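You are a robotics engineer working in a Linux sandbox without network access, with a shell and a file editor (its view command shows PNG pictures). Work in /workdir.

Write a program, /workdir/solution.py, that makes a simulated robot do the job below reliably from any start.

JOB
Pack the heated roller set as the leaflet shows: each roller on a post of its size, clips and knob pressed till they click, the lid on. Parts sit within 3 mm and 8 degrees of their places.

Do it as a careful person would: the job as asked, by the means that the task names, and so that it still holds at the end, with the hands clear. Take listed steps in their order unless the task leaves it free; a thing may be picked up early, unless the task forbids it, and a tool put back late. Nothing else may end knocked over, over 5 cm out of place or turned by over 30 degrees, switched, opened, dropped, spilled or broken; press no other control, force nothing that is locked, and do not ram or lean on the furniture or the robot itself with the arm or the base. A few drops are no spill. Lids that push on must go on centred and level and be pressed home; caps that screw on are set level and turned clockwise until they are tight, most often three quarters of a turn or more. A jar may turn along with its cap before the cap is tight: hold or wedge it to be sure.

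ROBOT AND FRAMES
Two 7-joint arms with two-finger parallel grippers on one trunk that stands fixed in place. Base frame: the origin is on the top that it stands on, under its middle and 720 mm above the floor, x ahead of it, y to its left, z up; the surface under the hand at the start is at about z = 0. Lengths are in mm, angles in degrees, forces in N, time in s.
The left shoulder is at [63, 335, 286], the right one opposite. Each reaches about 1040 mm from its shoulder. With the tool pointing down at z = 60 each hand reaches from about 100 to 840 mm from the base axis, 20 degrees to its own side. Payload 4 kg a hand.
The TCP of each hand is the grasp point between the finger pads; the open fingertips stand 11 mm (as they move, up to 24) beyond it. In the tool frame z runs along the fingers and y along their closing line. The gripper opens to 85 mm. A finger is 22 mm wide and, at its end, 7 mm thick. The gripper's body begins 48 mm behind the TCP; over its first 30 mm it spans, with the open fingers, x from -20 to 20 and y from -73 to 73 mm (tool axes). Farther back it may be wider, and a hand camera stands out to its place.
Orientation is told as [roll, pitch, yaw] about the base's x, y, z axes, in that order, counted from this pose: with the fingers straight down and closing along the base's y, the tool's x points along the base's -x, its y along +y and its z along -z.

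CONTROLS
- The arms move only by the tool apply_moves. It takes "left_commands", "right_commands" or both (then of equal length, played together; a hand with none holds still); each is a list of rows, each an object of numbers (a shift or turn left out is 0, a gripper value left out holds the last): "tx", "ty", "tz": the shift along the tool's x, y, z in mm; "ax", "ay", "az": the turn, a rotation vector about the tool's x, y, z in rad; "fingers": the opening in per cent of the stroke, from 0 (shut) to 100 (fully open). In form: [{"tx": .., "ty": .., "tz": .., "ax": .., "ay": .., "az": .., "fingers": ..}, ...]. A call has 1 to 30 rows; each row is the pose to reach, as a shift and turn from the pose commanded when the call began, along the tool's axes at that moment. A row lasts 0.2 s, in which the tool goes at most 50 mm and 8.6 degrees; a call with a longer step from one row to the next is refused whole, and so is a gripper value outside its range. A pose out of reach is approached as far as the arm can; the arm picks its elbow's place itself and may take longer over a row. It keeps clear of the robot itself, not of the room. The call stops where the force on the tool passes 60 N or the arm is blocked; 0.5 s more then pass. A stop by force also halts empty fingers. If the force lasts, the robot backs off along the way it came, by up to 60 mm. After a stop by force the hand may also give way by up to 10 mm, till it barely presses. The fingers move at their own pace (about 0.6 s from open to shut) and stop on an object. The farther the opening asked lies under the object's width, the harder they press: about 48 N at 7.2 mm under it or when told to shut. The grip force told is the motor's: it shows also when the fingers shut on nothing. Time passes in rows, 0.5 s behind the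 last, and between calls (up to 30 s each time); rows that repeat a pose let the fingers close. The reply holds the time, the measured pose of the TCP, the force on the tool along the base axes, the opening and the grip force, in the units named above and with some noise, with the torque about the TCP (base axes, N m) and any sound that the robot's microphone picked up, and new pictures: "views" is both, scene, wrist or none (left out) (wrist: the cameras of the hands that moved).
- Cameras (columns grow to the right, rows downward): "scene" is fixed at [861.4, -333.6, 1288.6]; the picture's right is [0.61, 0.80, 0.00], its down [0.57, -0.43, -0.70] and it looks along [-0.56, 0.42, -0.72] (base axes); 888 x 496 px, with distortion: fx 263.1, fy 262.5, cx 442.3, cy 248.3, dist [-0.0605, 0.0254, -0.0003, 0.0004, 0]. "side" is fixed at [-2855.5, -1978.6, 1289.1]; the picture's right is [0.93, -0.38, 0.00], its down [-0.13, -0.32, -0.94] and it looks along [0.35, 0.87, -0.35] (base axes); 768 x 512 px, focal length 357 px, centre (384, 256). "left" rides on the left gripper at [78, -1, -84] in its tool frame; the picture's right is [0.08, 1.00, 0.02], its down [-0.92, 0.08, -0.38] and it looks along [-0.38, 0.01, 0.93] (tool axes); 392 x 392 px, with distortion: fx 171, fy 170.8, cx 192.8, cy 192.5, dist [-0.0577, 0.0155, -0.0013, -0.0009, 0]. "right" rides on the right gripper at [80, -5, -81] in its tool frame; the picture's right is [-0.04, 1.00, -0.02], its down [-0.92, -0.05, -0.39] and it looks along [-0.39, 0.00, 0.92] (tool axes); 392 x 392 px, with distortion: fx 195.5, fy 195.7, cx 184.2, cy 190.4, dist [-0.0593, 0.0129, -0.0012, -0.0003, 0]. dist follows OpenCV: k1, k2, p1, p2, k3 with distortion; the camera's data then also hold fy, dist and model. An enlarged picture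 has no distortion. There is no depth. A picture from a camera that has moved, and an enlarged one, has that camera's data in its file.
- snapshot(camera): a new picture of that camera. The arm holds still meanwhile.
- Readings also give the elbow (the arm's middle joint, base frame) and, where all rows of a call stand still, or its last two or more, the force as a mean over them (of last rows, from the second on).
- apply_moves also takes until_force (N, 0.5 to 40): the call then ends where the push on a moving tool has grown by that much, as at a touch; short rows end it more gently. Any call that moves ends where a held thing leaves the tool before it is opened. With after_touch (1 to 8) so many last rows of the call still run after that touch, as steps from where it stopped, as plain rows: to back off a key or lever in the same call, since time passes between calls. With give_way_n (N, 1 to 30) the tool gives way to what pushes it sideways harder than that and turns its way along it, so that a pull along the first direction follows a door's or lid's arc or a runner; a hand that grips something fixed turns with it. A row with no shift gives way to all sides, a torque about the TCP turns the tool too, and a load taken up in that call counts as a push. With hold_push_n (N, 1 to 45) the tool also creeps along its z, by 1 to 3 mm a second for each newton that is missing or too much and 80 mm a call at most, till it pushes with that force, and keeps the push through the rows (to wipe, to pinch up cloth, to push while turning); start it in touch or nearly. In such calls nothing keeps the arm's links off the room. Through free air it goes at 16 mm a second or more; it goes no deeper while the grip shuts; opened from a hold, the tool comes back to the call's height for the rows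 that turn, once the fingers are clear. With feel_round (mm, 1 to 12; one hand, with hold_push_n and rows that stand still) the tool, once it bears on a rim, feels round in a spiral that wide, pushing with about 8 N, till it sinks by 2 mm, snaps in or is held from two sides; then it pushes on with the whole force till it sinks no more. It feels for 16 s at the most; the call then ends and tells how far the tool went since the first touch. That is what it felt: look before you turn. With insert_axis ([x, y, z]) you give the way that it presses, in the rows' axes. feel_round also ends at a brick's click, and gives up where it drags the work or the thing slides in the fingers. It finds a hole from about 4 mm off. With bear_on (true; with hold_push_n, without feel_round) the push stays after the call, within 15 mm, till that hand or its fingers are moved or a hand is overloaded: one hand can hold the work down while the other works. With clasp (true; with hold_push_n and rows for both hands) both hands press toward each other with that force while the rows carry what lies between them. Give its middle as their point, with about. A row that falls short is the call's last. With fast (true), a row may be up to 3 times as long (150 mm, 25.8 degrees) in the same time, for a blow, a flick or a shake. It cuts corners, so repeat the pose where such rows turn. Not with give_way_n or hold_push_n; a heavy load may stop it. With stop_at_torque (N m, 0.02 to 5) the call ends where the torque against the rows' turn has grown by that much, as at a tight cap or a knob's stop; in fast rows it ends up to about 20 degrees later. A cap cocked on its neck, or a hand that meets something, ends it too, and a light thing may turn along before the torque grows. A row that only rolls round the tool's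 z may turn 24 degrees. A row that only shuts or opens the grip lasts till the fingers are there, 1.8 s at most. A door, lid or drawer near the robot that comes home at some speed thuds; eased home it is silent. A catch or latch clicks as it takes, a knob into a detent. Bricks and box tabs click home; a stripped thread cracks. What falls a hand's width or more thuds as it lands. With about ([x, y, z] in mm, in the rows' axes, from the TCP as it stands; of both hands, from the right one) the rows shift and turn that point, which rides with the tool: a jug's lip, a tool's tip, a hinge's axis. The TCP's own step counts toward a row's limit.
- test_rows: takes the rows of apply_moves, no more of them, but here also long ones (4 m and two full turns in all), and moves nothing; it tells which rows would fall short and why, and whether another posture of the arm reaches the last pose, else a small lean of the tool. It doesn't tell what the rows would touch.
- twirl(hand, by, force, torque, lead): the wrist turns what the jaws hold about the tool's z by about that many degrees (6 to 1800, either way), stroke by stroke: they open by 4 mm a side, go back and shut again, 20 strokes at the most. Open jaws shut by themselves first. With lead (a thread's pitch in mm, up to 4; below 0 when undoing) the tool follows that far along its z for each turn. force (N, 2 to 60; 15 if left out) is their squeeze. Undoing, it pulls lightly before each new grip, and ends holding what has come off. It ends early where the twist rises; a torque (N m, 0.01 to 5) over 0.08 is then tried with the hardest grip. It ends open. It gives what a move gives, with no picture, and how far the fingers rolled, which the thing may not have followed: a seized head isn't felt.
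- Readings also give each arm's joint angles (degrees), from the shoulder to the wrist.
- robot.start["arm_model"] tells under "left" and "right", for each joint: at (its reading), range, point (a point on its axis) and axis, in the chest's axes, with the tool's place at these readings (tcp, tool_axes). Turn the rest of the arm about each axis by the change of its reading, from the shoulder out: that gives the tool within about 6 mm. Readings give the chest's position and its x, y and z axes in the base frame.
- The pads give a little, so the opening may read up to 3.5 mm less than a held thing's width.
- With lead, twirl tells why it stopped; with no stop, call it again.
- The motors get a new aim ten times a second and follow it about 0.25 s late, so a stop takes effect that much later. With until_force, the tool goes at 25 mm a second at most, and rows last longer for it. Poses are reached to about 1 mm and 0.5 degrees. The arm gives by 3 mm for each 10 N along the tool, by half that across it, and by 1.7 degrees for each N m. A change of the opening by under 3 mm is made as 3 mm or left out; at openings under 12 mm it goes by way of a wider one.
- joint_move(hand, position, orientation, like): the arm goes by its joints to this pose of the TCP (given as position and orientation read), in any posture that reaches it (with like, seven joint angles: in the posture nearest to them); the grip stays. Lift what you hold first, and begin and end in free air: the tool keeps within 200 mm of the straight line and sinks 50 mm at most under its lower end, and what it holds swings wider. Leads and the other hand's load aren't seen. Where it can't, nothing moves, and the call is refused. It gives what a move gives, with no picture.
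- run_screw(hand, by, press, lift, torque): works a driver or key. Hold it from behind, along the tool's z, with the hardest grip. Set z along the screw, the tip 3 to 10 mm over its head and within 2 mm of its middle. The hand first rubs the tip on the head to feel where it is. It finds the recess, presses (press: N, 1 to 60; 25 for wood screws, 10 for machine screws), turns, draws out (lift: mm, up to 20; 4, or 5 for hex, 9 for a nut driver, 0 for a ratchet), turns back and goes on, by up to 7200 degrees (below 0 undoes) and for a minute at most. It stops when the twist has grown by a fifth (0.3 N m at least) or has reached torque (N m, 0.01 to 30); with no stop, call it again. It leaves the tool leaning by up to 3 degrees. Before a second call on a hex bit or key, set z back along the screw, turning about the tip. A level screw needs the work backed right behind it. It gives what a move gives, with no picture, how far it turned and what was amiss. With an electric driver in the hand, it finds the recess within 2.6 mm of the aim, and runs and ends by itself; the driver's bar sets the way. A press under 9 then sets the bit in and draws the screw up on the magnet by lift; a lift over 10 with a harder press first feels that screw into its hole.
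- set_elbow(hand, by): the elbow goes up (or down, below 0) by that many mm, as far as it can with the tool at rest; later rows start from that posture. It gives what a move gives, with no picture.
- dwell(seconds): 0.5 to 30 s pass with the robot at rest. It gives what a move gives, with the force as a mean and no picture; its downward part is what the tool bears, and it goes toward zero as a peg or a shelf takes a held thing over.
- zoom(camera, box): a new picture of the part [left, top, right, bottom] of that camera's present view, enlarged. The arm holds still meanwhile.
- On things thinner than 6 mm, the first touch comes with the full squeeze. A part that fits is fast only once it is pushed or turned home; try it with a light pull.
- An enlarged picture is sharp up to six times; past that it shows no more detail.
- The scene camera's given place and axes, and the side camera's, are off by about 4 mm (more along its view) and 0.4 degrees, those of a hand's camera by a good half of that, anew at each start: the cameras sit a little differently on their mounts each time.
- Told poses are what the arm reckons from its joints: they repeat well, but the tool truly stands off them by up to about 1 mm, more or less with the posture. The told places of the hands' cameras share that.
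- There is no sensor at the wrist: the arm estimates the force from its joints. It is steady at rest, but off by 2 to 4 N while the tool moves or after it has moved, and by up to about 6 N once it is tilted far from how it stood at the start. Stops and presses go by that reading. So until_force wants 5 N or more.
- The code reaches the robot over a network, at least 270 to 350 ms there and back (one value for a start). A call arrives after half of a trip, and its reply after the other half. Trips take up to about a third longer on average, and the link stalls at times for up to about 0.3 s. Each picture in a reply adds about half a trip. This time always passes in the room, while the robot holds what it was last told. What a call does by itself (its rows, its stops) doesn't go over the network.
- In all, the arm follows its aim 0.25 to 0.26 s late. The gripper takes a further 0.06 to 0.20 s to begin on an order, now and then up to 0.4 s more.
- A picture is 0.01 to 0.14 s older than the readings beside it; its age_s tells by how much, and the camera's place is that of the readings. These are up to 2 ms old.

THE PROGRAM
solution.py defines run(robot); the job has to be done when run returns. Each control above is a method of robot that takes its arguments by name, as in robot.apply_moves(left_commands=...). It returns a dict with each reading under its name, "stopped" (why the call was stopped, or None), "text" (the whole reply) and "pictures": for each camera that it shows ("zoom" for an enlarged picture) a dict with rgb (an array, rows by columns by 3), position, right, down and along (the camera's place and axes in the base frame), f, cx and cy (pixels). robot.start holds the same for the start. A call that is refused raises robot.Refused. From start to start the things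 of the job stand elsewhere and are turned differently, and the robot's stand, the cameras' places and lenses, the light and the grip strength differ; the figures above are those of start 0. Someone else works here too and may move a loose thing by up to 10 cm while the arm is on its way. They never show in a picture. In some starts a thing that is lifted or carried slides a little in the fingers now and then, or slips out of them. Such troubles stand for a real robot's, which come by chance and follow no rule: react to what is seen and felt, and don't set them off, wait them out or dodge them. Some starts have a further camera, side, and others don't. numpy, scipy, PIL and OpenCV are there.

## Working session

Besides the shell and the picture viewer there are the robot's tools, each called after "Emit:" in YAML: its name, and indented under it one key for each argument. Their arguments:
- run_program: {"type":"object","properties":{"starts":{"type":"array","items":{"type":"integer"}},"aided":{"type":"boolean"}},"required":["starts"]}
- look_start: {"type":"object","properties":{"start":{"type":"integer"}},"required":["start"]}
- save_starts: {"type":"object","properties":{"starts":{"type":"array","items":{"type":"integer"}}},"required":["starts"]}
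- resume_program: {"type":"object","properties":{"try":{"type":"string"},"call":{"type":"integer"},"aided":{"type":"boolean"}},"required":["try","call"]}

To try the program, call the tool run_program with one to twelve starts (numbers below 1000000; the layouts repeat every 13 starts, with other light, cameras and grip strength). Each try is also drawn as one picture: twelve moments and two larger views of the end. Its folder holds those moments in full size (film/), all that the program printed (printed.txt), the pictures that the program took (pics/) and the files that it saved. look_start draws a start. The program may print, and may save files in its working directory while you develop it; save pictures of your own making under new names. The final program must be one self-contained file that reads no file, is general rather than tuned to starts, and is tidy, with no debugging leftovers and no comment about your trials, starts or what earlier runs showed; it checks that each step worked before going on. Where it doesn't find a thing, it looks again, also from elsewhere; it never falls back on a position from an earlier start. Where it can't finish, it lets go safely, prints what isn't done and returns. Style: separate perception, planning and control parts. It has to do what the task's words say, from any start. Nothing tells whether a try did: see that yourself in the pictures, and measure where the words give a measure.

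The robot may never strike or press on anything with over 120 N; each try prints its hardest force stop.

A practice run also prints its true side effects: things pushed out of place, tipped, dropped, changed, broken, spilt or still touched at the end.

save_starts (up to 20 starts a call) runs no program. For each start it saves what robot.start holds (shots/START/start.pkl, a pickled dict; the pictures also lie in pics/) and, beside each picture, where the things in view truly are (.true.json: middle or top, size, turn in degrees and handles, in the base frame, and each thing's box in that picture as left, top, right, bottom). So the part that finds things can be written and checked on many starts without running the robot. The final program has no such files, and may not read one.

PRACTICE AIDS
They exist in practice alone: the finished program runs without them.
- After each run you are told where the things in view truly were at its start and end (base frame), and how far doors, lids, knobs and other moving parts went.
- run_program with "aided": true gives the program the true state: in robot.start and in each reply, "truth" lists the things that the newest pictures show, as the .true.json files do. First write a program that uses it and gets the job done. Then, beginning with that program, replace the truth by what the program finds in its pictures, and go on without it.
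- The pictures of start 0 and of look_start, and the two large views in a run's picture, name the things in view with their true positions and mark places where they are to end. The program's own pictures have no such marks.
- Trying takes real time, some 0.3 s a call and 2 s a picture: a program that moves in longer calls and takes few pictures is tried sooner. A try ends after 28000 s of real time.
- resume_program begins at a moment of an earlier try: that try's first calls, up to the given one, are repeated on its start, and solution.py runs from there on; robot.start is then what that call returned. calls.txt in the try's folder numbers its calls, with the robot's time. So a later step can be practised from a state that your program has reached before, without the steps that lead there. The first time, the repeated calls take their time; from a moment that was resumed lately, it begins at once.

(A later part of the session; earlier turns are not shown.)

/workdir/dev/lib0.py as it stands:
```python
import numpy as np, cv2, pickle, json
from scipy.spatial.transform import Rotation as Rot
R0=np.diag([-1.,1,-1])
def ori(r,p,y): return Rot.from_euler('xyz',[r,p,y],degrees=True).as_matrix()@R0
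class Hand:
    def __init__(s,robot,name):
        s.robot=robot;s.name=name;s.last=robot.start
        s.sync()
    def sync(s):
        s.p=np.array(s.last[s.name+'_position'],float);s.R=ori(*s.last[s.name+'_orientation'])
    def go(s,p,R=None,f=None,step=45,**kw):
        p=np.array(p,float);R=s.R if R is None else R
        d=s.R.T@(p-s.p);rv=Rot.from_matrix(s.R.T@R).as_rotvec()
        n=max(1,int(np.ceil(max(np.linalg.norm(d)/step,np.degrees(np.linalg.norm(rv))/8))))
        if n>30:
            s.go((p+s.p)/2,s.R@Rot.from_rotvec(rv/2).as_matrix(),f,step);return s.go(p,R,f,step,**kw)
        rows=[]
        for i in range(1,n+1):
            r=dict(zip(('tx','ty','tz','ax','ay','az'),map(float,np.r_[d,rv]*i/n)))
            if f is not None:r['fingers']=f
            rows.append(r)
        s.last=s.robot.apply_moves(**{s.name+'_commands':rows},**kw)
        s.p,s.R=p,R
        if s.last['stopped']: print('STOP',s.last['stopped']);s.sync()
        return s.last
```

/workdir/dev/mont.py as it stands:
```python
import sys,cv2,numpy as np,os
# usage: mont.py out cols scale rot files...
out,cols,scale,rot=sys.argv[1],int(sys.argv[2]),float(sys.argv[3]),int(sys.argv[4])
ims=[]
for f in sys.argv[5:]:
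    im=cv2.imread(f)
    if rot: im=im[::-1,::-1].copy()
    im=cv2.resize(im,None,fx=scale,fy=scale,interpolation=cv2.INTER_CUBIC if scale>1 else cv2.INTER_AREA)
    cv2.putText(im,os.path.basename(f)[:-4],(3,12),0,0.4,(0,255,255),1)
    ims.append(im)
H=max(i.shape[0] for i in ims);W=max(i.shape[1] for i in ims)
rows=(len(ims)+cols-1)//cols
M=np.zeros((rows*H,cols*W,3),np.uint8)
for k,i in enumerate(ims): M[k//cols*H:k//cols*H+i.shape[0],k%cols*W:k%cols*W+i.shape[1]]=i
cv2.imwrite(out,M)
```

View /workdir/pics/a.png

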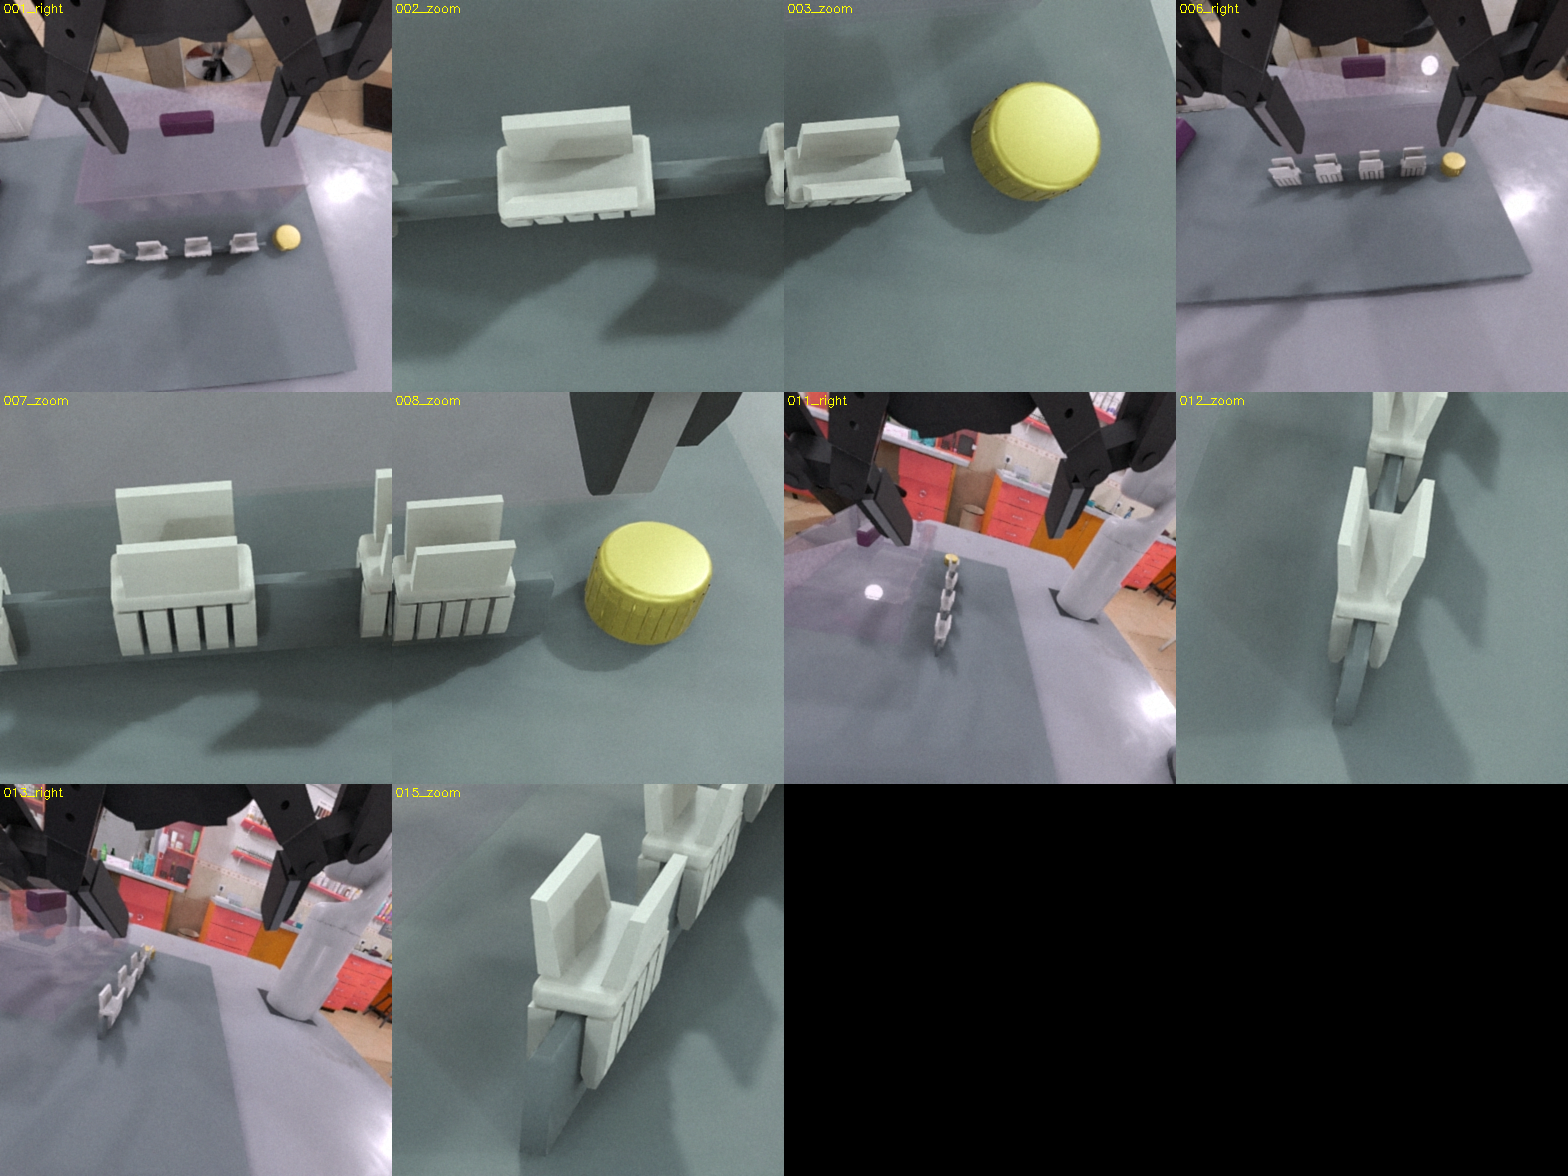

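View /workdir/pics/b.png

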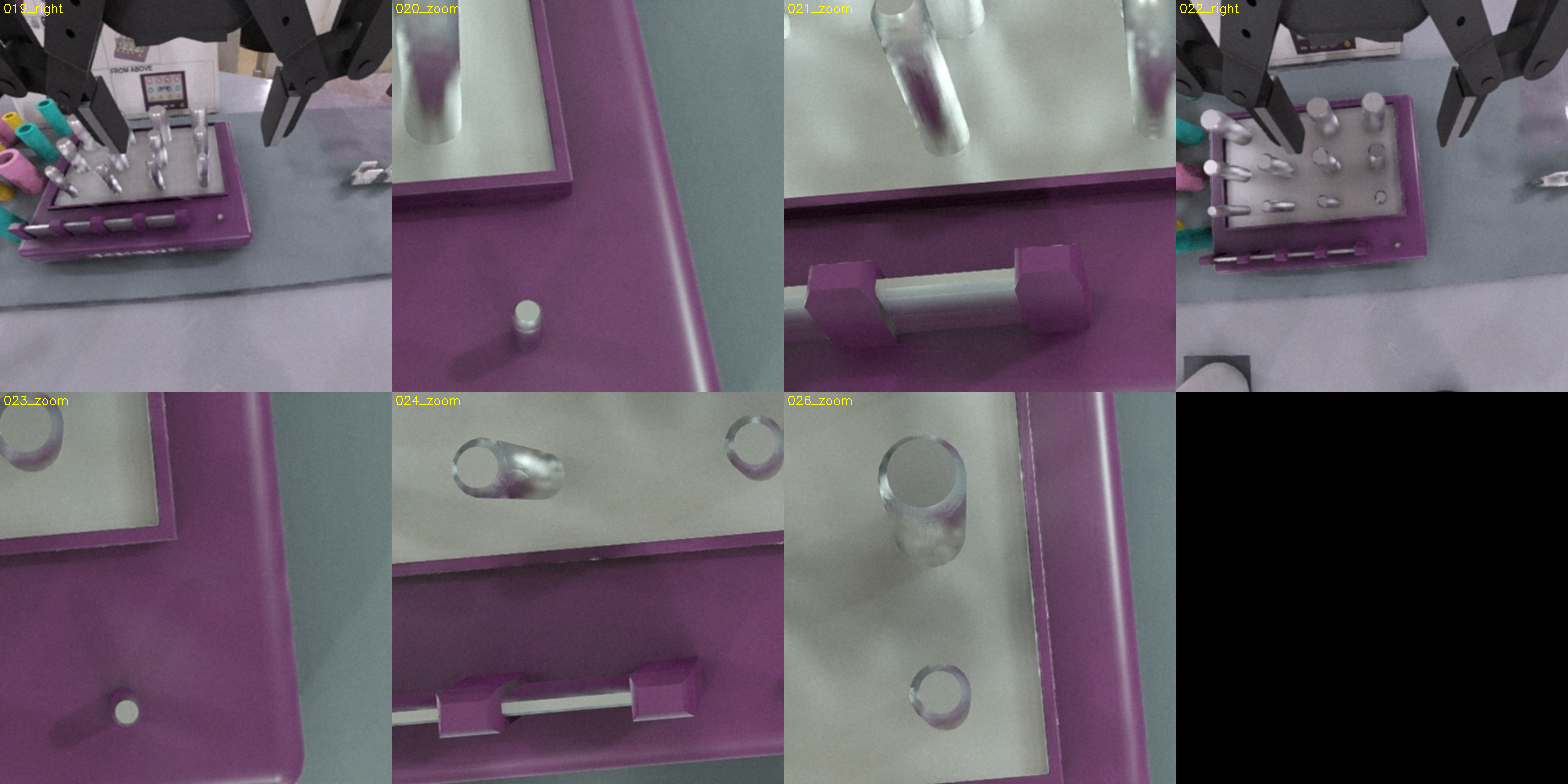

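```bash
cd /workdir && cat > dev/col.py <<'EOF'
import json,pickle,glob,numpy as np,cv2
def proj(c,P):
    d=np.array(P,float)-c['position'];z=d@c['along'];x=d@c['right']/z;y=d@c['down']/z
    r=x*x+y*y;k=c['dist'];s=1+k[0]*r+k[1]*r*r
    return np.stack([c['cx']+c['f']*x*s,c['cy']+c['fy']*y*s],-1)
def samp(c,P):
    uv=np.round(proj(c,P)-0.5).astype(int).reshape(-1,2);ok=(uv>=0).all(1)&(uv<392).all(1)
    return c['rgb'][uv[ok,1],uv[ok,0]]
def hsv(p):
    if len(p)==0: return '   -   '
    m=np.median(p,0).astype(np.float32)/255;h=cv2.cvtColor(m[None,None],cv2.COLOR_RGB2HSV)[0,0]
    return '%3d %.2f %.2f'%tuple(h)
a=np.linspace(0,6.28,16)
for s in range(20):
    d=pickle.load(open(f'shots/{s}/start.pkl','rb'));T=json.load(open(f'shots/{s}/pics/000_scene.true.json'))['things']
    c=d['pictures']['left'];o=[]
    for k in('jumbo','large','small'):
        p=np.vstack([samp(c,np.array(t['centre'])+np.c_[np.cos(a)*(t['size'][0]/2-3),np.sin(a)*(t['size'][0]/2-3),a*0+30]) for t in T if t['name'].startswith(k)])
        o.append(hsv(p))
    c=d['pictures']['right'];L=[t for t in T if 'lid' in t['name']][0]
    o.append(hsv(samp(c,np.array(L['centre'])+np.array([[0,y,45] for y in range(-15,16,3)]))))
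    o.append(hsv(samp(c,np.array(L['centre'])+np.array([[x,180,-45] for x in range(-100,0,3)]))))
    H=cv2.cvtColor(c['rgb'].astype(np.float32)/255,cv2.COLOR_RGB2HSV);m=(H[...,0]>270)&(H[...,0]<345)&(H[...,1]>0.35)
    o.append(hsv(c['rgb'][m]))
    print('%2d'%s,' | '.join(o))
EOF
python3 dev/col.py
```

```text
 0 333 0.27 0.83 | 181 0.67 0.68 |  53 0.70 0.81 | 296 0.14 0.56 | 223 0.12 0.48 | 301 0.42 0.31
 1 333 0.28 0.61 | 168 0.55 0.48 |  47 0.66 0.59 | 291 0.03 0.88 | 187 0.03 0.45 | 326 0.43 0.33
 2 334 0.28 0.66 | 181 0.66 0.56 |  53 0.68 0.63 |  39 0.07 0.63 | 133 0.07 0.47 | 328 0.38 0.22
 3 323 0.19 0.75 | 174 0.53 0.66 |  53 0.53 0.76 | 229 0.05 0.86 | 190 0.12 0.56 | 298 0.40 0.35
 4 320 0.15 0.69 | 176 0.62 0.67 |  58 0.58 0.67 | 300 0.04 0.79 | 226 0.08 0.58 | 307 0.41 0.32
 5 313 0.22 0.56 | 188 0.68 0.53 |  58 0.61 0.44 | 271 0.11 0.65 | 219 0.16 0.54 | 312 0.41 0.27
 6 322 0.22 0.73 | 168 0.59 0.68 |  51 0.61 0.76 |  29 0.05 0.76 | 151 0.12 0.56 | 318 0.38 0.30
 7 322 0.25 0.76 | 172 0.66 0.58 |  48 0.68 0.69 | 174 0.06 0.74 | 186 0.16 0.45 | 311 0.40 0.27
 8 316 0.23 0.76 | 168 0.68 0.68 |  50 0.65 0.77 | 340 0.07 0.54 | 195 0.04 0.37 | 323 0.44 0.25
 9 323 0.27 0.74 | 166 0.62 0.61 |  43 0.62 0.76 | 350 0.07 0.69 | 145 0.03 0.45 | 321 0.42 0.26
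10 343 0.22 0.78 | 175 0.64 0.69 |  54 0.73 0.73 | 287 0.07 0.57 | 208 0.11 0.51 | 310 0.39 0.29
11 356 0.13 0.58 | 173 0.61 0.50 |  70 0.62 0.52 | 287 0.06 0.91 | 208 0.11 0.76 | 309 0.39 0.33
12 335 0.24 0.88 | 188 0.58 0.83 |  56 0.71 0.87 | 318 0.04 0.71 | 185 0.05 0.46 | 328 0.44 0.27
13 315 0.17 0.78 | 174 0.61 0.68 |  51 0.59 0.77 | 263 0.07 0.74 | 206 0.18 0.64 | 313 0.40 0.35
14 343 0.20 0.69 | 183 0.50 0.62 |  60 0.54 0.65 | 253 0.06 0.59 | 192 0.13 0.39 | 300 0.43 0.21
15 333 0.17 0.80 | 170 0.63 0.79 |  60 0.62 0.80 |  19 0.04 0.60 | 152 0.11 0.52 | 310 0.46 0.24
16 341 0.25 0.80 | 181 0.68 0.64 |  59 0.73 0.71 |  11 0.02 0.79 | 159 0.08 0.50 | 316 0.44 0.29
17 339 0.29 0.81 | 181 0.64 0.71 |  53 0.76 0.78 |  90 0.01 0.73 | 154 0.07 0.38 | 324 0.46 0.27
18 323 0.27 0.57 | 183 0.72 0.48 |  52 0.67 0.55 | 282 0.14 0.47 | 213 0.15 0.47 | 314 0.45 0.29
19 344 0.20 0.66 | 189 0.55 0.55 |  60 0.60 0.58 |   9 0.18 0.78 |  35 0.14 0.57 | 337 0.49 0.38
```

```bash
cd /workdir && cat >> dev/lib0.py <<'EOF'
def proj(c,P):
    d=np.array(P,float)-c['position'];z=d@c['along'];x=d@c['right']/z;y=d@c['down']/z
    r=x*x+y*y;k=c.get('dist',[0,0]);s=1+k[0]*r+k[1]*r*r
    return c['cx']+c['f']*x*s,c['cy']+c.get('fy',c['f'])*y*s,z
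LOG=[]
class Eye(Hand):
    def __init__(s,robot,name):
        super().__init__(robot,name)
        c=robot.start['pictures'][name];s.c=c
        s.mt=s.R.T@(c['position']-s.p);s.mR=s.R.T@np.c_[c['right'],c['down'],c['along']]
    def cam(s):
        c=dict(s.c);R=s.R@s.mR;c.update(position=s.p+s.R@s.mt,right=R[:,0],down=R[:,1],along=R[:,2]);return c
    def at(s,campos,R,**kw): return s.go(np.array(campos,float)-R@s.mt,R,**kw)
    def zoom(s,P,size,tag=''):
        c=s.cam();u,v,z=proj(c,P);h=max(33,size/2*c['f']/z)
        a=s.robot.zoom(camera=s.name,box=[float(x) for x in np.clip([u-h,v-h,u+h,v+h],0,392)])
        LOG.append((tag,s.name,a['pictures']['zoom'],{k:v for k,v in a.items() if k!='pictures'}));return a
    def snap(s,tag=''):
        a=s.robot.snapshot(camera=s.name)
        LOG.append((tag,s.name,a['pictures'][s.name],{k:v for k,v in a.items() if k!='pictures'}));return a
def save(): pickle.dump(LOG,open('log.pkl','wb'))
EOF
cat dev/lib0.py > solution.py; cat >> solution.py <<'EOF'
def run(robot):
    r=Eye(robot,'right');l=Eye(robot,'left')
    B=np.array([390,160,50.])
    l.go([400,560,330])
    def tour(h,sg):
        for yaw,pit,off,z in ((0,0,60,290),(90,0,60,290),(180,0,60,290),(180,-20,130,250),(90,-30,180,230),(0,-30,190,230)):
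            y=np.radians(yaw*sg)
            h.at(B+[-off*np.cos(y),-off*np.sin(y),z],ori(0,pit,yaw*sg))
            print(h.last[h.name+'_joint angles'],h.last[h.name+'_position'],h.p)
            h.zoom(B,330,'cal')
            if yaw==0 and pit==0: h.snap('calsnap')
    tour(r,-1)
    r.at([300,160,250],ori(0,0,0))
    r.zoom([300,70,60],110,'d');r.zoom([300,160,60],110,'d');r.zoom([295,240,60],110,'d');r.zoom([410,110,70],150,'d');r.zoom([410,210,70],150,'d')
    r.at([300,30,250],ori(0,0,-90))
    r.at([290,400,240],ori(0,0,-90))
    r.at([295,400,190],ori(0,-35,-90))
    r.zoom([295,250,60],60,'rail');r.zoom([400,240,60],150,'rail')
    r.at([290,200,300],ori(0,0,-90))
    r.at([140,160,300],ori(0,0,0))
    r.at([130,160,130],ori(0,-50,0))
    r.zoom([290,70,40],110,'front');r.zoom([290,160,50],110,'front');r.zoom([290,250,40],110,'front')
    r.at([200,160,330],ori(0,0,0))
    L=np.array([472,-248,90.])
    r.at(L+[-40,0,230],ori(0,0,0));r.zoom(L,300,'lid');r.zoom(L,80,'lid')
    r.at(L+[-200,0,160],ori(0,-30,0));r.zoom(L,300,'lid');r.zoom(L,80,'lid')
    r.zoom([352,-253,40],50,'clip');r.zoom([355,-351,25],60,'knob')
    r.at([352,-253,230],ori(0,0,0));r.zoom([352,-253,40],50,'clip');r.zoom([355,-351,25],60,'knob')
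    r.at([230,-300,130],ori(0,-35,0));r.zoom([352,-253,35],50,'clip');r.zoom([355,-351,25],60,'knob')
    r.at([300,-200,300],ori(0,0,0))
    r.at(L+[0,220,160],ori(0,-30,-90));r.zoom(L,300,'lid');r.zoom(L,80,'lid')
    r.at([345,-20,170],ori(0,-35,-90));r.zoom([349,-153,35],50,'clip0');r.zoom([352,-253,35],50,'clip')
    r.go([380,-200,300],ori(0,0,0))
    tour(l,1)
    l.at([370,400,330],ori(0,0,0));l.zoom([400,400,70],300,'roll');l.zoom([378,351,70],60,'roll');l.zoom([390,462,70],60,'roll');l.zoom([360,390,70],60,'roll')
    # the right gripper as the left camera sees it
    l.go([250,200,300],ori(0,0,0))
    l.go([250,150,280],ori(0,-65,-30))
    r.go([470,20,260],ori(0,0,-30))
    for f in (100,45,0):
        r.go(r.p,f=f);l.zoom(r.p+[0,0,50],220,'grip')
    r.go(r.p,ori(0,0,-120),f=45);l.zoom(r.p+[0,0,70],260,'grip')
    save()
EOF
```

```text
(no output)
```

Emit:
run_program:
  starts: [0]
  aided: true

```text
start 0: the program ran to its end; ended at 100 s after 83 calls; force stops 1, the hardest at 65 N; side effects: none; picture: runs/005_start0/film.png
truly, at the start (base frame, mm): jumbo heated roller middle [293.0, 458.0, 42.0], turned -1.0 degrees; jumbo heated roller middle [378.0, 351.0, 42.0], turned -56.0 degrees; jumbo heated roller middle [445.0, 449.0, 42.0], turned 146.0 degrees; jumbo heated roller middle [497.0, 455.0, 42.0], turned 138.0 degrees; large heated roller middle [292.0, 330.0, 42.0], turned -56.0 degrees; large heated roller middle [390.0, 462.0, 42.0], turned 126.0 degrees; large heated roller middle [443.0, 354.0, 42.0], turned 177.0 degrees; large heated roller middle [513.0, 354.0, 42.0], turned -34.0 degrees; small heated roller middle [306.0, 379.0, 42.0], turned -162.0 degrees; small heated roller middle [360.0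, 390.0, 42.0], turned -93.0 degrees; small heated roller middle [410.0, 393.0, 42.0], turned -174.0 degrees; small heated roller middle [483.0, 403.0, 42.0], turned 43.0 degrees; roller set lid middle [472.0, -248.0, 57.0], turned 92.0 degrees; butterfly clip middle [349.0, -153.0, 34.0], turned 93.0 degrees; butterfly clip middle [350.0, -203.0, 34.0], turned -88.0 degrees; butterfly clip middle [352.0, -253.0, 34.0], turned -88.0 degrees
truly, at the end (base frame, mm): jumbo heated roller middle [293.0, 457.0, 42.0], turned -1.0 degrees; jumbo heated roller middle [378.0, 351.0, 42.0], turned -56.0 degrees; jumbo heated roller middle [445.0, 449.0, 42.0], turned 146.0 degrees; jumbo heated roller middle [497.0, 455.0, 42.0], turned 138.0 degrees; large heated roller middle [328.0, 324.0, 25.0], turned -170.0 degrees; large heated roller middle [389.0, 462.0, 42.0], turned 126.0 degrees; large heated roller middle [443.0, 353.0, 42.0], turned 177.0 degrees; large heated roller middle [513.0, 354.0, 42.0], turned -34.0 degrees; small heated roller middle [306.0, 379.0, 42.0], turned -162.0 degrees; small heated roller middle [360.0, 390.0, 42.0], turned -93.0 degrees; small heated roller middle [410.0, 393.0, 42.0], turned -174.0 degrees; small heated roller middle [483.0, 402.0, 42.0], turned 43.0 degrees; roller set lid middle [472.0, -249.0, 57.0], turned 92.0 degrees; butterfly clip middle [349.0, -153.0, 34.0], turned 93.0 degrees; butterfly clip middle [350.0, -203.0, 34.0], turned -88.0 degrees; butterfly clip middle [352.0, -253.0, 34.0], turned -88.0 degrees
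[54.8, 43.9, 0.5, 49.6, -0.4, 86.5, 125.7] [409.9, 164.3, 260.0] [409.70808165 164.56089017 259.7       ]
[63.0, 39.6, 18.7, 59.1, -12.1, 83.1, 43.1] [394.8, 139.6, 259.7] [394.56089017 140.29191835 259.7       ]
[75.2, 42.2, 40.1, 59.9, -25.8, 85.9, -41.3] [370.6, 155.8, 259.5] [370.29191835 155.43910983 259.7       ]
[52.2, 59.0, 30.2, 25.7, -39.5, 113.2, -43.1] [417.9, 155.4, 251.5] [417.63468634 155.43910983 251.80445206]
[47.5, 64.0, 2.9, 12.7, -17.3, 118.4, -46.9] [417.0, 160.1, 251.8] [394.56089017 230.8207764  250.3122009 ]
[47.7, 63.8, 2.9, 13.2, -17.2, 118.2, -46.4] [415.7, 159.9, 251.7] [309.1792236  164.56089017 250.3122009 ]
[36.8, 7.3, 40.0, 104.5, -4.9, 69.9, -175.3] [405.1, 319.1, 284.8] [407.5 162.  255.3]
[36.8, 7.2, 40.1, 104.7, -4.9, 69.9, -175.2] [404.1, 319.8, 284.7] [388.  177.5 255.3]
[36.8, 7.2, 40.1, 104.7, -4.9, 69.9, -175.2] [404.1, 319.8, 284.7] [372.5 158.  255.3]
[36.8, 7.2, 40.1, 104.7, -4.9, 69.9, -175.2] [404.1, 319.8, 284.7] [418.20471575 158.         246.91459613]
[8.7, 18.8, 39.8, 97.7, -28.1, 84.6, -93.0] [419.8, 360.5, 277.6] [388.          89.46696879 245.3976483 ]
[8.8, 18.8, 39.8, 97.8, -28.0, 84.5, -93.2] [419.6, 360.2, 277.6] [309.46696879 162.         245.3976483 ]
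STOP stopped in row 6 (right hand): the force on the tool passed its limit at 65 N (the readings are from after the stop); the commanded pose is now the measured one
```

```bash
cd /workdir; ls runs/005_start0; python3 -c "
import pickle
L=pickle.load(open('runs/005_start0/log.pkl','rb'))
for t,h,p,a in L: print(t,h,a['clock'],a['right_position'],a['right_orientation'],a['left_position'],a['left_orientation'])
"; head -30 runs/005_start0/calls.txt
```

```text
calls.txt
film
film.png
log.pkl
pics
printed.txt
solution.py
1 1.3 s apply_moves
2 3.9 s apply_moves
3 4.2 s zoom
4 4.6 s snapshot
5 8.8 s apply_moves
6 9.1 s zoom
7 12.4 s apply_moves
8 12.7 s zoom
9 14.5 s apply_moves
10 14.8 s zoom
11 16.9 s apply_moves
12 17.2 s zoom
13 18.4 s apply_moves
14 18.7 s zoom
15 21.1 s apply_moves
16 21.4 s zoom
17 21.9 s zoom
18 22.4 s zoom
19 22.9 s zoom
20 23.3 s zoom
21 26.6 s apply_moves
22 29.9 s apply_moves
23 31.9 s apply_moves
24 32.2 s zoom
25 32.6 s zoom
26 34.8 s apply_moves
27 38.1 s apply_moves
28 39.4 s apply_moves
29 39.7 s zoom
30 40.2 s zoomTraceback (most recent call last):
  File "<string>", line 4, in <module>
    for t,h,p,a in L: print(t,h,a['clock'],a['right_position'],a['right_orientation'],a['left_position'],a['left_orientation'])
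                                ~^^^^^^^^^
KeyError: 'clock'
```

```bash
cd /workdir && python3 -c "
import pickle
L=pickle.load(open('runs/005_start0/log.pkl','rb'))
for t,h,p,a in L[:2]: print({k:v for k,v in a.items() if k!='truth'})
for i,(t,h,p,a) in enumerate(L): print(i,t,h,p['position'],p['along'])
"; P=runs/005_start0/pics; F=($(ls $P/*.png | grep -v 000_)); python3 dev/mont.py pics/a.png 10 0.4 1 ${F[@]}
```

```text
{'stopped': None, 'text': '1.68 times; it has an f, cx and cy of its own', '1.68 times; it has an f, cx and cy of its own': ''}
{'stopped': None, 'text': 'taken', 'taken': ''}
0 cal right [330.  159.6 340.2] [ 0.3936  0.0054 -0.9193]
1 calsnap right [330.  159.6 340.3] [ 0.3936  0.0054 -0.9193]
2 cal right [390.2 219.6 339.7] [ 3.000e-04 -3.932e-01 -9.195e-01]
3 cal right [451.  160.  339.6] [-0.3973 -0.0032 -0.9176]
4 cal right [520.4 160.3 300. ] [-0.6839 -0.0036 -0.7295]
5 cal right [518.8 175.1 299.2] [-0.6852 -0.0763 -0.7243]
6 cal right [517.6 175.8 299. ] [-0.6844 -0.0823 -0.7244]
7 d right [425.  165.3 253.1] [-0.2352 -0.0296 -0.9715]
8 d right [425.1 165.2 253. ] [-0.2356 -0.0299 -0.9714]
9 d right [425.1 165.2 252.9] [-0.2357 -0.0299 -0.9714]
10 d right [425.1 165.2 252.9] [-0.2357 -0.0299 -0.9714]
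11 d right [425.1 165.3 253. ] [-0.2357 -0.0299 -0.9714]
12 rail right [600.8 -76.5 218.1] [-0.2816  0.7709 -0.5715]
13 rail right [600.7 -76.4 218.1] [-0.2816  0.7707 -0.5717]
14 front right [620.8 207.4 322.3] [-0.265  -0.1936 -0.9446]
15 front right [620.7 207.3 322.4] [-0.2651 -0.1937 -0.9446]
16 front right [620.7 207.4 322.4] [-0.2651 -0.1937 -0.9446]
17 lid right [249.5 318.2 239. ] [ 0.4878  0.1751 -0.8552]
18 lid right [249.6 318.1 239.2] [ 0.4875  0.1753 -0.8553]
19 lid right [249.6 318.2 239.2] [ 0.4875  0.1753 -0.8553]
20 lid right [249.6 318.2 239.2] [ 0.4875  0.1753 -0.8553]
21 clip right [249.6 318.2 239.2] [ 0.4875  0.1753 -0.8553]
22 knob right [249.6 318.2 239.2] [ 0.4875  0.1753 -0.8553]
23 clip right [249.6 318.2 239.2] [ 0.4875  0.1753 -0.8553]
24 knob right [249.6 318.2 239.2] [ 0.4875  0.1753 -0.8553]
25 clip right [249.6 318.2 239.2] [ 0.4875  0.1753 -0.8553]
26 knob right [249.6 318.2 239.2] [ 0.4875  0.1753 -0.8553]
27 lid right [276.4 237.2 202.4] [ 0.2365  0.4876 -0.8404]
28 lid right [276.4 237.2 202.3] [ 0.2364  0.4873 -0.8407]
29 clip0 right [333.2 368.9 245. ] [ 0.1499  0.4852 -0.8615]
30 clip right [333.2 368.9 244.9] [ 0.1499  0.4851 -0.8615]
31 cal left [326.9 317.7 369.6] [ 0.3759  0.0158 -0.9265]
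32 calsnap left [326.8 317.8 369.7] [ 0.3758  0.0155 -0.9265]
33 cal left [326.9 317.9 369.6] [ 0.3756  0.0157 -0.9266]
34 cal left [326.9 317.9 369.6] [ 0.3757  0.0157 -0.9266]
35 cal left [326.9 317.9 369.6] [ 0.3757  0.0157 -0.9266]
36 cal left [373.2 445.1 339.1] [ 0.1901 -0.5989 -0.7779]
37 cal left [373.1 445.1 339.2] [ 0.1905 -0.5987 -0.7779]
38 roll left [389.7 445.9 335.6] [ 0.1729 -0.5825 -0.7943]
39 roll left [389.6 445.9 335.7] [ 0.1733 -0.5825 -0.7941]
40 roll left [389.6 445.9 335.8] [ 0.1733 -0.5826 -0.7941]
41 roll left [389.6 445.9 335.7] [ 0.1731 -0.5825 -0.7942]
42 grip left [ 92.2 453.4 273.2] [ 0.216  -0.9382  0.2704]
43 grip left [ 92.2 453.4 273.2] [ 0.216  -0.9382  0.2705]
44 grip left [ 92.2 453.4 273.2] [ 0.216  -0.9382  0.2705]
45 grip left [ 92.2 453.4 273.2] [ 0.2159 -0.9382  0.2706]
```

View /workdir/pics/a.png

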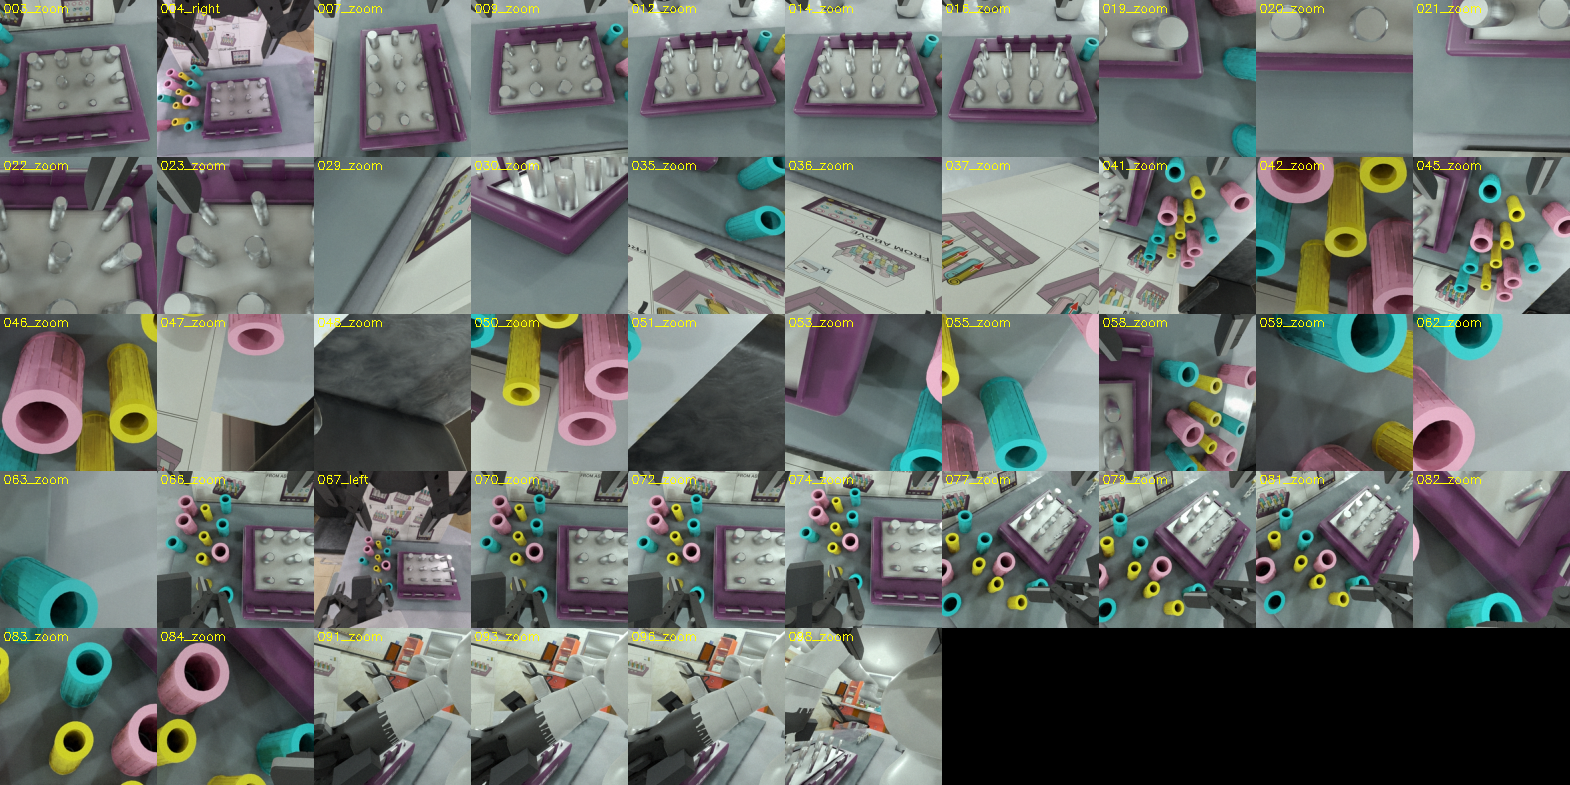

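```bash
cd /workdir && python3 - <<'EOF'
s=open('dev/lib0.py').read()
s=s.replace("""        if s.last['stopped']: print('STOP',s.last['stopped']);s.sync()
""","""        e=np.linalg.norm(np.array(s.last[s.name+'_position'])-p);ea=np.degrees(Rot.from_matrix(R.T@ori(*s.last[s.name+'_orientation'])).magnitude())
        if s.last['stopped']: print('STOP',s.last['stopped']);s.sync()
        elif e>3 or ea>1.5: print('SHORT',e,ea,s.last['text']);s.sync()
""")
open('dev/lib0.py','w').write(s)
EOF
cat dev/lib0.py > solution.py; cat >> solution.py <<'EOF'
def run(robot):
    r=Eye(robot,'right');l=Eye(robot,'left')
    B=np.array([390,160,50.])
    l.go([400,560,330])
    print(robot.test_rows(right_commands=[dict(tx=-600.)])['text'])
    print({k:v for k,v in robot.test_rows(right_commands=[dict(tx=-60.)]).items() if k!='truth'})
    for d in ([0,0,-50],[.3,0,0],[.3,0,0],[.3,0,0],[-.3,0,0],[-.3,0,0],[-.3,0,0],[0,.5,0],[0,.5,0],[0,-.5,0],[0,0,-5],[0,0,-5],[0,0,-5],[0,0,5],[0,0,0],[0,0,0]):
        a=r.go(r.p+d);print(d,np.round(np.array(a['right_position'])-r.p,2),a['right_orientation'],a['right_contact_force'])
    def tour(h,sg):
        for yaw,pit,off,z in ((0,-30,190,230),(0,0,60,290),(90,0,60,290),(180,0,60,290),(90,-20,150,230)):
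            y=np.radians(yaw*sg)
            h.at(B+[-off*np.cos(y),-off*np.sin(y),z],ori(0,pit,yaw*sg))
            print(h.last[h.name+'_joint angles'],h.last[h.name+'_position'],h.p)
            h.zoom(B,330,'cal')
            if yaw==0 and pit==0: h.snap('calsnap')
    tour(r,-1)
    r.at([300,160,250],ori(0,0,0))
    r.zoom([300,70,60],110,'d');r.zoom([300,160,60],110,'d');r.zoom([295,240,60],110,'d');r.zoom([410,110,70],150,'d');r.zoom([410,210,70],150,'d')
    r.at([140,160,300],ori(0,0,0))
    r.at([130,160,140],ori(0,-50,0))
    r.zoom([290,70,40],110,'front');r.zoom([290,160,50],110,'front');r.zoom([290,250,40],110,'front')
    r.at([200,160,330],ori(0,0,0))
    r.at([305,-50,220],ori(0,-20,70))
    r.at([305,-50,160],ori(0,-40,80))
    r.zoom([305,90,60],60,'rail');r.zoom([360,70,60],130,'rail')
    r.at([305,-50,300],ori(0,0,0))
    L=np.array([472,-248,90.])
    r.at(L+[-40,0,230],ori(0,0,0));r.zoom(L,300,'lid');r.zoom(L,80,'lid')
    r.at(L+[-200,0,160],ori(0,-30,0));r.zoom(L,300,'lid');r.zoom(L,80,'lid')
    r.at([352,-253,230],ori(0,0,0));r.zoom([352,-253,40],50,'clip');r.zoom([355,-351,25],60,'knob')
    r.at([230,-300,230],ori(0,0,0))
    r.at([230,-300,130],ori(0,-35,0));r.zoom([352,-253,35],50,'clip');r.zoom([355,-351,25],60,'knob')
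    r.at([230,-300,300],ori(0,0,0))
    r.at(L+[0,220,160],ori(0,-30,-90));r.zoom(L,300,'lid');r.zoom(L,80,'lid')
    r.at([345,-20,170],ori(0,-25,-90));r.zoom([349,-153,35],50,'clip0');r.zoom([352,-253,35],50,'clip')
    r.go([380,-200,300],ori(0,0,0))
    tour(l,1)
    l.at([370,400,330],ori(0,0,0));l.zoom([400,400,70],300,'roll');l.zoom([378,351,70],60,'roll');l.zoom([390,462,70],60,'roll');l.zoom([360,390,70],60,'roll')
    l.go([250,200,300],ori(0,0,0))
    l.go([270,170,280],ori(0,-65,-30))
    r.go([490,30,240],ori(0,0,-30))
    for f in (100,45,0):
        a=r.go(r.p,f=f);a=r.go(r.p,f=f);print(a['right_position'],a['right_orientation'],a['right_finger_gap']);l.zoom(r.p+[0,0,50],220,'grip')
    a=r.go(r.p,ori(0,0,-120),f=45);print(a['right_position'],a['right_orientation'],a['right_finger_gap']);l.zoom(r.p+[0,0,70],260,'grip')
    save()
EOF
```

```text
(no output)
```

Emit:
run_program:
  starts: [0]
  aided: true

```text
start 0: the program ran to its end; ended at 124 s after 98 calls; force stops 0; side effects: none; picture: runs/006_start0/film.png
truly, at the start (base frame, mm): jumbo heated roller middle [293.0, 458.0, 42.0], turned -1.0 degrees; jumbo heated roller middle [378.0, 351.0, 42.0], turned -56.0 degrees; jumbo heated roller middle [445.0, 449.0, 42.0], turned 146.0 degrees; jumbo heated roller middle [497.0, 455.0, 42.0], turned 138.0 degrees; large heated roller middle [292.0, 330.0, 42.0], turned -56.0 degrees; large heated roller middle [390.0, 462.0, 42.0], turned 126.0 degrees; large heated roller middle [443.0, 354.0, 42.0], turned 177.0 degrees; large heated roller middle [513.0, 354.0, 42.0], turned -34.0 degrees; small heated roller middle [306.0, 379.0, 42.0], turned -162.0 degrees; small heated roller middle [360.0, 390.0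, 42.0], turned -93.0 degrees; small heated roller middle [410.0, 393.0, 42.0], turned -174.0 degrees; small heated roller middle [483.0, 403.0, 42.0], turned 43.0 degrees; roller set lid middle [472.0, -248.0, 57.0], turned 92.0 degrees; butterfly clip middle [349.0, -153.0, 34.0], turned 93.0 degrees; butterfly clip middle [350.0, -203.0, 34.0], turned -88.0 degrees; butterfly clip middle [352.0, -253.0, 34.0], turned -88.0 degrees
truly, at the end (base frame, mm): jumbo heated roller middle [293.0, 458.0, 42.0], turned -1.0 degrees; jumbo heated roller middle [378.0, 351.0, 42.0], turned -56.0 degrees; jumbo heated roller middle [445.0, 449.0, 42.0], turned 146.0 degrees; jumbo heated roller middle [497.0, 455.0, 42.0], turned 138.0 degrees; large heated roller middle [292.0, 330.0, 42.0], turned -56.0 degrees; large heated roller middle [390.0, 462.0, 42.0], turned 126.0 degrees; large heated roller middle [443.0, 354.0, 42.0], turned 177.0 degrees; large heated roller middle [513.0, 354.0, 42.0], turned -34.0 degrees; small heated roller middle [306.0, 379.0, 42.0], turned -162.0 degrees; small heated roller middle [360.0, 390.0, 42.0], turned -93.0 degrees; small heated roller middle [410.0, 393.0, 42.0], turned -174.0 degrees; small heated roller middle [483.0, 403.0, 42.0], turned 43.0 degrees; roller set lid middle [447.0, -197.0, 57.0], turned 92.0 degrees; butterfly clip middle [349.0, -153.0, 34.0], turned 93.0 degrees; butterfly clip middle [350.0, -203.0, 34.0], turned -88.0 degrees; butterfly clip middle [352.0, -253.0, 34.0], turned -88.0 degrees
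7, 135.0]
right_elbow: [166.2, -421.1, 682.9]
left joints allow a turn about the tool's z of: [360.0, 0.0]
chest position: [-0.0, -0.0, 286.0]
chest axes: [[1.0, 0.0, 0.0], [0.0, 1.0, 0.0], [0.0, 0.0, 1.0]]
[-113.1, -70.1, -54.7, 102.1, -60.1, 117.3, -175.5] [396.7, 171.7, 254.4] [396.7 171.7 254.4]
SHORT 66.38771891170065 49.40698714292677 clock: 98.6
left_position: [395.9, 172.2, 253.3]
left_orientation: [-0.3, -0.1, 44.6]
left_contact_force: [-1.2, 0.5, 0.1]
left_ft_torque: [0.08, -0.42, -0.09]
left_finger_gap: 85.2
left_grasp_force: 0.1
left_joint angles: [-113.1, -70.1, -54.7, 102.4, -60.0, 117.2, -175.3]
left_elbow: [208.2, -39.0, 424.0]
left hand out of reach, approached as far as the arm can: row 1 (row 1: joint 6, 7 at its end (1 is at the shoulder); short by 10.0 mm and 7.0 degrees)
right_position: [378.4, -199.2, 299.4]
right_orientation: [0.2, -0.3, 0.1]
right_contact_force: [0.6, 0.6, -0.2]
right_ft_torque: [-0.07, 0.19, -0.13]
right_finger_gap: 85.2
right_grasp_force: 0.0
right_joint angles: [-36.4, 20.1, -77.2, 100.3, 20.3, 75.7, 135.0]
right_elbow: [166.2, -421.1, 682.9]
left joints allow a turn about the tool's z of: [360.0, 0.0]
chest position: [-0.0, -0.0, 286.0]
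chest axes: [[1.0, 0.0, 0.0], [0.0, 1.0, 0.0], [0.0, 0.0, 1.0]]
[-113.1, -70.1, -54.7, 102.4, -60.0, 117.2, -175.3] [395.9, 172.2, 253.3] [395.9 172.2 253.3]
SHORT 14.85530208376794 25.2536035583756 clock: 108.6
left_position: [262.4, 180.4, 287.4]
left_orientation: [-5.2, -41.9, -15.9]
left_contact_force: [1.1, 0.5, -0.1]
left_ft_torque: [-0.19, -0.08, -0.49]
left_finger_gap: 85.2
left_grasp_force: 0.0
left_joint angles: [-34.3, -52.1, -19.8, 145.0, -50.3, 58.9, -127.8]
left_elbow: [-218.9, 147.1, 542.1]
left hand out of reach, approached as far as the arm can: row 7 (row 7: joint 4 at its end (1 is at the shoulder); short by 6.0 mm and 9.0 degrees)
right_position: [378.3, -199.1, 299.4]
right_orientation: [0.2, -0.3, 0.1]
right_contact_force: [0.5, 0.3, 0.5]
right_ft_torque: [0.02, 0.19, -0.12]
right_finger_gap: 85.2
right_grasp_force: 0.0
right_joint angles: [-36.4, 20.1, -77.2, 100.3, 20.3, 75.7, 135.0]
right_elbow: [166.2, -421.1, 682.9]
left joints allow a turn about the tool's z of: [360.0, -50.0]
chest position: [-0.0, -0.0, 286.0]
chest axes: [[1.0, 0.0, 0.0], [0.0, 1.0, 0.0], [0.0, 0.0, 1.0]]
[488.3, 30.5, 239.7] [0.2, -0.4, -29.8] 85.2
[488.3, 30.6, 239.7] [0.2, -0.4, -29.8] 38.9
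[488.3, 30.6, 239.6] [0.2, -0.4, -29.8] 0.0
[488.2, 31.0, 240.1] [0.1, 0.0, -119.8] 37.9
```

```bash
cd /workdir; grep -v -E "^(left_|right_|chest|left joints|right joints)" runs/006_start0/printed.txt | cut -c1-330;  python3 -c "
import pickle,cv2,os
L=pickle.load(open('runs/006_start0/log.pkl','rb'))
os.makedirs('pics/r6',exist_ok=True)
for i,(t,h,p,a) in enumerate(L): cv2.imwrite(f'pics/r6/{i:02d}_{t}.png',p['rgb'][...,::-1])
"; python3 dev/mont.py pics/a.png 8 0.5 1 pics/r6/*.png
```

```text
right hand would fall short: row 1 (row 1: joint 6 at its end (1 is at the shoulder); short by 370.0 mm and 0.0 degrees; no clear posture reaches the last pose from here)
{'stopped': None, 'text': 'every row is in reach', 'every row is in reach': '', 'pictures': {}}
[0, 0, -50] [ 0.4 -0.2 -0.3] [-0.1, 0.0, 0.1] [1.3, -0.3, 1.3]
[0.3, 0, 0] [-0.1 -0.4  0.2] [0.0, 0.0, 0.1] [1.7, -0.2, 1.0]
[0.3, 0, 0] [-0.4 -0.4  0.1] [0.0, 0.0, 0.1] [1.7, -0.3, 0.9]
[0.3, 0, 0] [-0.   0.7 -0.2] [0.0, 0.0, 0.1] [0.9, -0.4, 0.6]
[-0.3, 0, 0] [ 0.3  0.7 -0.1] [0.0, 0.0, 0.1] [1.0, -0.5, 0.7]
[-0.3, 0, 0] [ 0.   0.  -0.1] [0.0, 0.0, 0.1] [0.8, -0.5, 0.3]
[-0.3, 0, 0] [ 0.3  0.  -0.1] [0.0, 0.0, 0.1] [0.7, -0.5, 0.3]
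[0, 0.5, 0] [ 0.3 -0.5 -0.1] [0.0, 0.0, 0.1] [0.8, -0.5, 0.4]
[0, 0.5, 0] [-0.1  0.4 -0.2] [0.0, 0.0, 0.1] [0.3, -1.4, 0.8]
[0, -0.5, 0] [-0.1  0.8 -0.2] [0.0, 0.0, 0.1] [0.4, -1.4, 0.8]
[0, 0, -5] [-0.1  0.2 -0.2] [-0.1, 0.0, 0.1] [0.8, -1.1, 0.2]
[0, 0, -5] [-0.3 -0.1 -0.2] [0.0, 0.0, 0.1] [0.2, -0.6, 0.6]
[0, 0, -5] [0.2 0.3 0. ] [-0.1, 0.0, 0.1] [0.7, -0.1, -0.3]
[0, 0, 5] [-0.1  0.5 -0.2] [0.0, 0.0, 0.1] [0.3, -0.5, -0.7]
[0, 0, 0] [-0.2  0.4 -0.5] [0.0, 0.0, 0.1] [0.2, -0.5, -0.7]
[0, 0, 0] [-0.2  0.4 -0.4] [0.0, 0.0, 0.1] [0.3, -0.5, -0.7]
[82.1, 31.1, 5.0, 82.8, 30.2, 63.2, 88.6] [309.5, 164.3, 250.1] [309.1792236  164.56089017 250.3122009 ]
[52.0, 44.2, -6.6, 49.6, 4.7, 86.4, 123.3] [410.3, 164.2, 259.7] [409.70808165 164.56089017 259.7       ]
[61.1, 39.5, 14.6, 58.9, -9.5, 82.9, 41.3] [394.5, 140.0, 259.0] [394.56089017 140.29191835 259.7       ]
[72.9, 40.9, 34.1, 60.2, -21.8, 84.3, -43.9] [370.9, 155.3, 259.3] [370.29191835 155.43910983 259.7       ]
SHORT 21.462973325069377 29.843834561507414 clock: 33.8
right hand out of reach, approached as far as the arm can: row 9 (row 9: joint 6 at its end (1 is at the shoulder); short by 6.0 mm and 7.0 degrees)
[60.3, 64.4, 6.5, 12.1, -1.6, 117.0, 3.1] [386.3, 189.6, 240.0] [386.3 189.6 240. ]
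SHORT 28.111538994031715 19.50028804617486 clock: 72.3
right hand out of reach, approached as far as the arm can: row 3 (row 3: joint 4 at its end (1 is at the shoulder); short by 8.0 mm and 5.0 degrees)
[-43.3, -39.9, -58.1, 133.6, -36.5, 43.6, -175.6] [309.8, 162.6, 244.4] [309.46696879 162.         245.3976483 ]
[-104.1, -34.7, -96.0, 99.1, -35.1, 79.0, -165.4] [407.7, 161.7, 255.5] [407.5 162.  255.3]
SHORT 11.695298200559046 45.901292214680836 clock: 95.7
left hand out of reach, approached as far as the arm can: row 7 (row 7: joint 6, 7 at its end (1 is at the shoulder); short by 1.0 mm and 8.0 degrees)
[-113.1, -70.1, -54.7, 102.0, -60.2, 117.3, -175.3] [397.4, 170.6, 254.4] [397.4 170.6 254.4]
SHORT 27.823371470761757 135.4004407514767 clock: 97.2
left hand out of reach, approached as far as the arm can: row 1 (row 1: joint 6, 7 at its end (1 is at the shoulder); short by 2.0 mm and 8.0 degrees)
[-113.1, -70.1, -54.7, 102.1, -60.1, 117.3, -175.5] [396.7, 171.7, 254.4] [396.7 171.7 254.4]
SHORT 66.38771891170065 49.40698714292677 clock: 98.6
left hand out of reach, approached as far as the arm can: row 1 (row 1: joint 6, 7 at its end (1 is at the shoulder); short by 10.0 mm and 7.0 degrees)
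[-113.1, -70.1, -54.7, 102.4, -60.0, 117.2, -175.3] [395.9, 172.2, 253.3] [395.9 172.2 253.3]
SHORT 14.85530208376794 25.2536035583756 clock: 108.6
left hand out of reach, approached as far as the arm can: row 7 (row 7: joint 4 at its end (1 is at the shoulder); short by 6.0 mm and 9.0 degrees)
[488.3, 30.5, 239.7] [0.2, -0.4, -29.8] 85.2
[488.3, 30.6, 239.7] [0.2, -0.4, -29.8] 38.9
[488.3, 30.6, 239.6] [0.2, -0.4, -29.8] 0.0
[488.2, 31.0, 240.1] [0.1, 0.0, -119.8] 37.9
```

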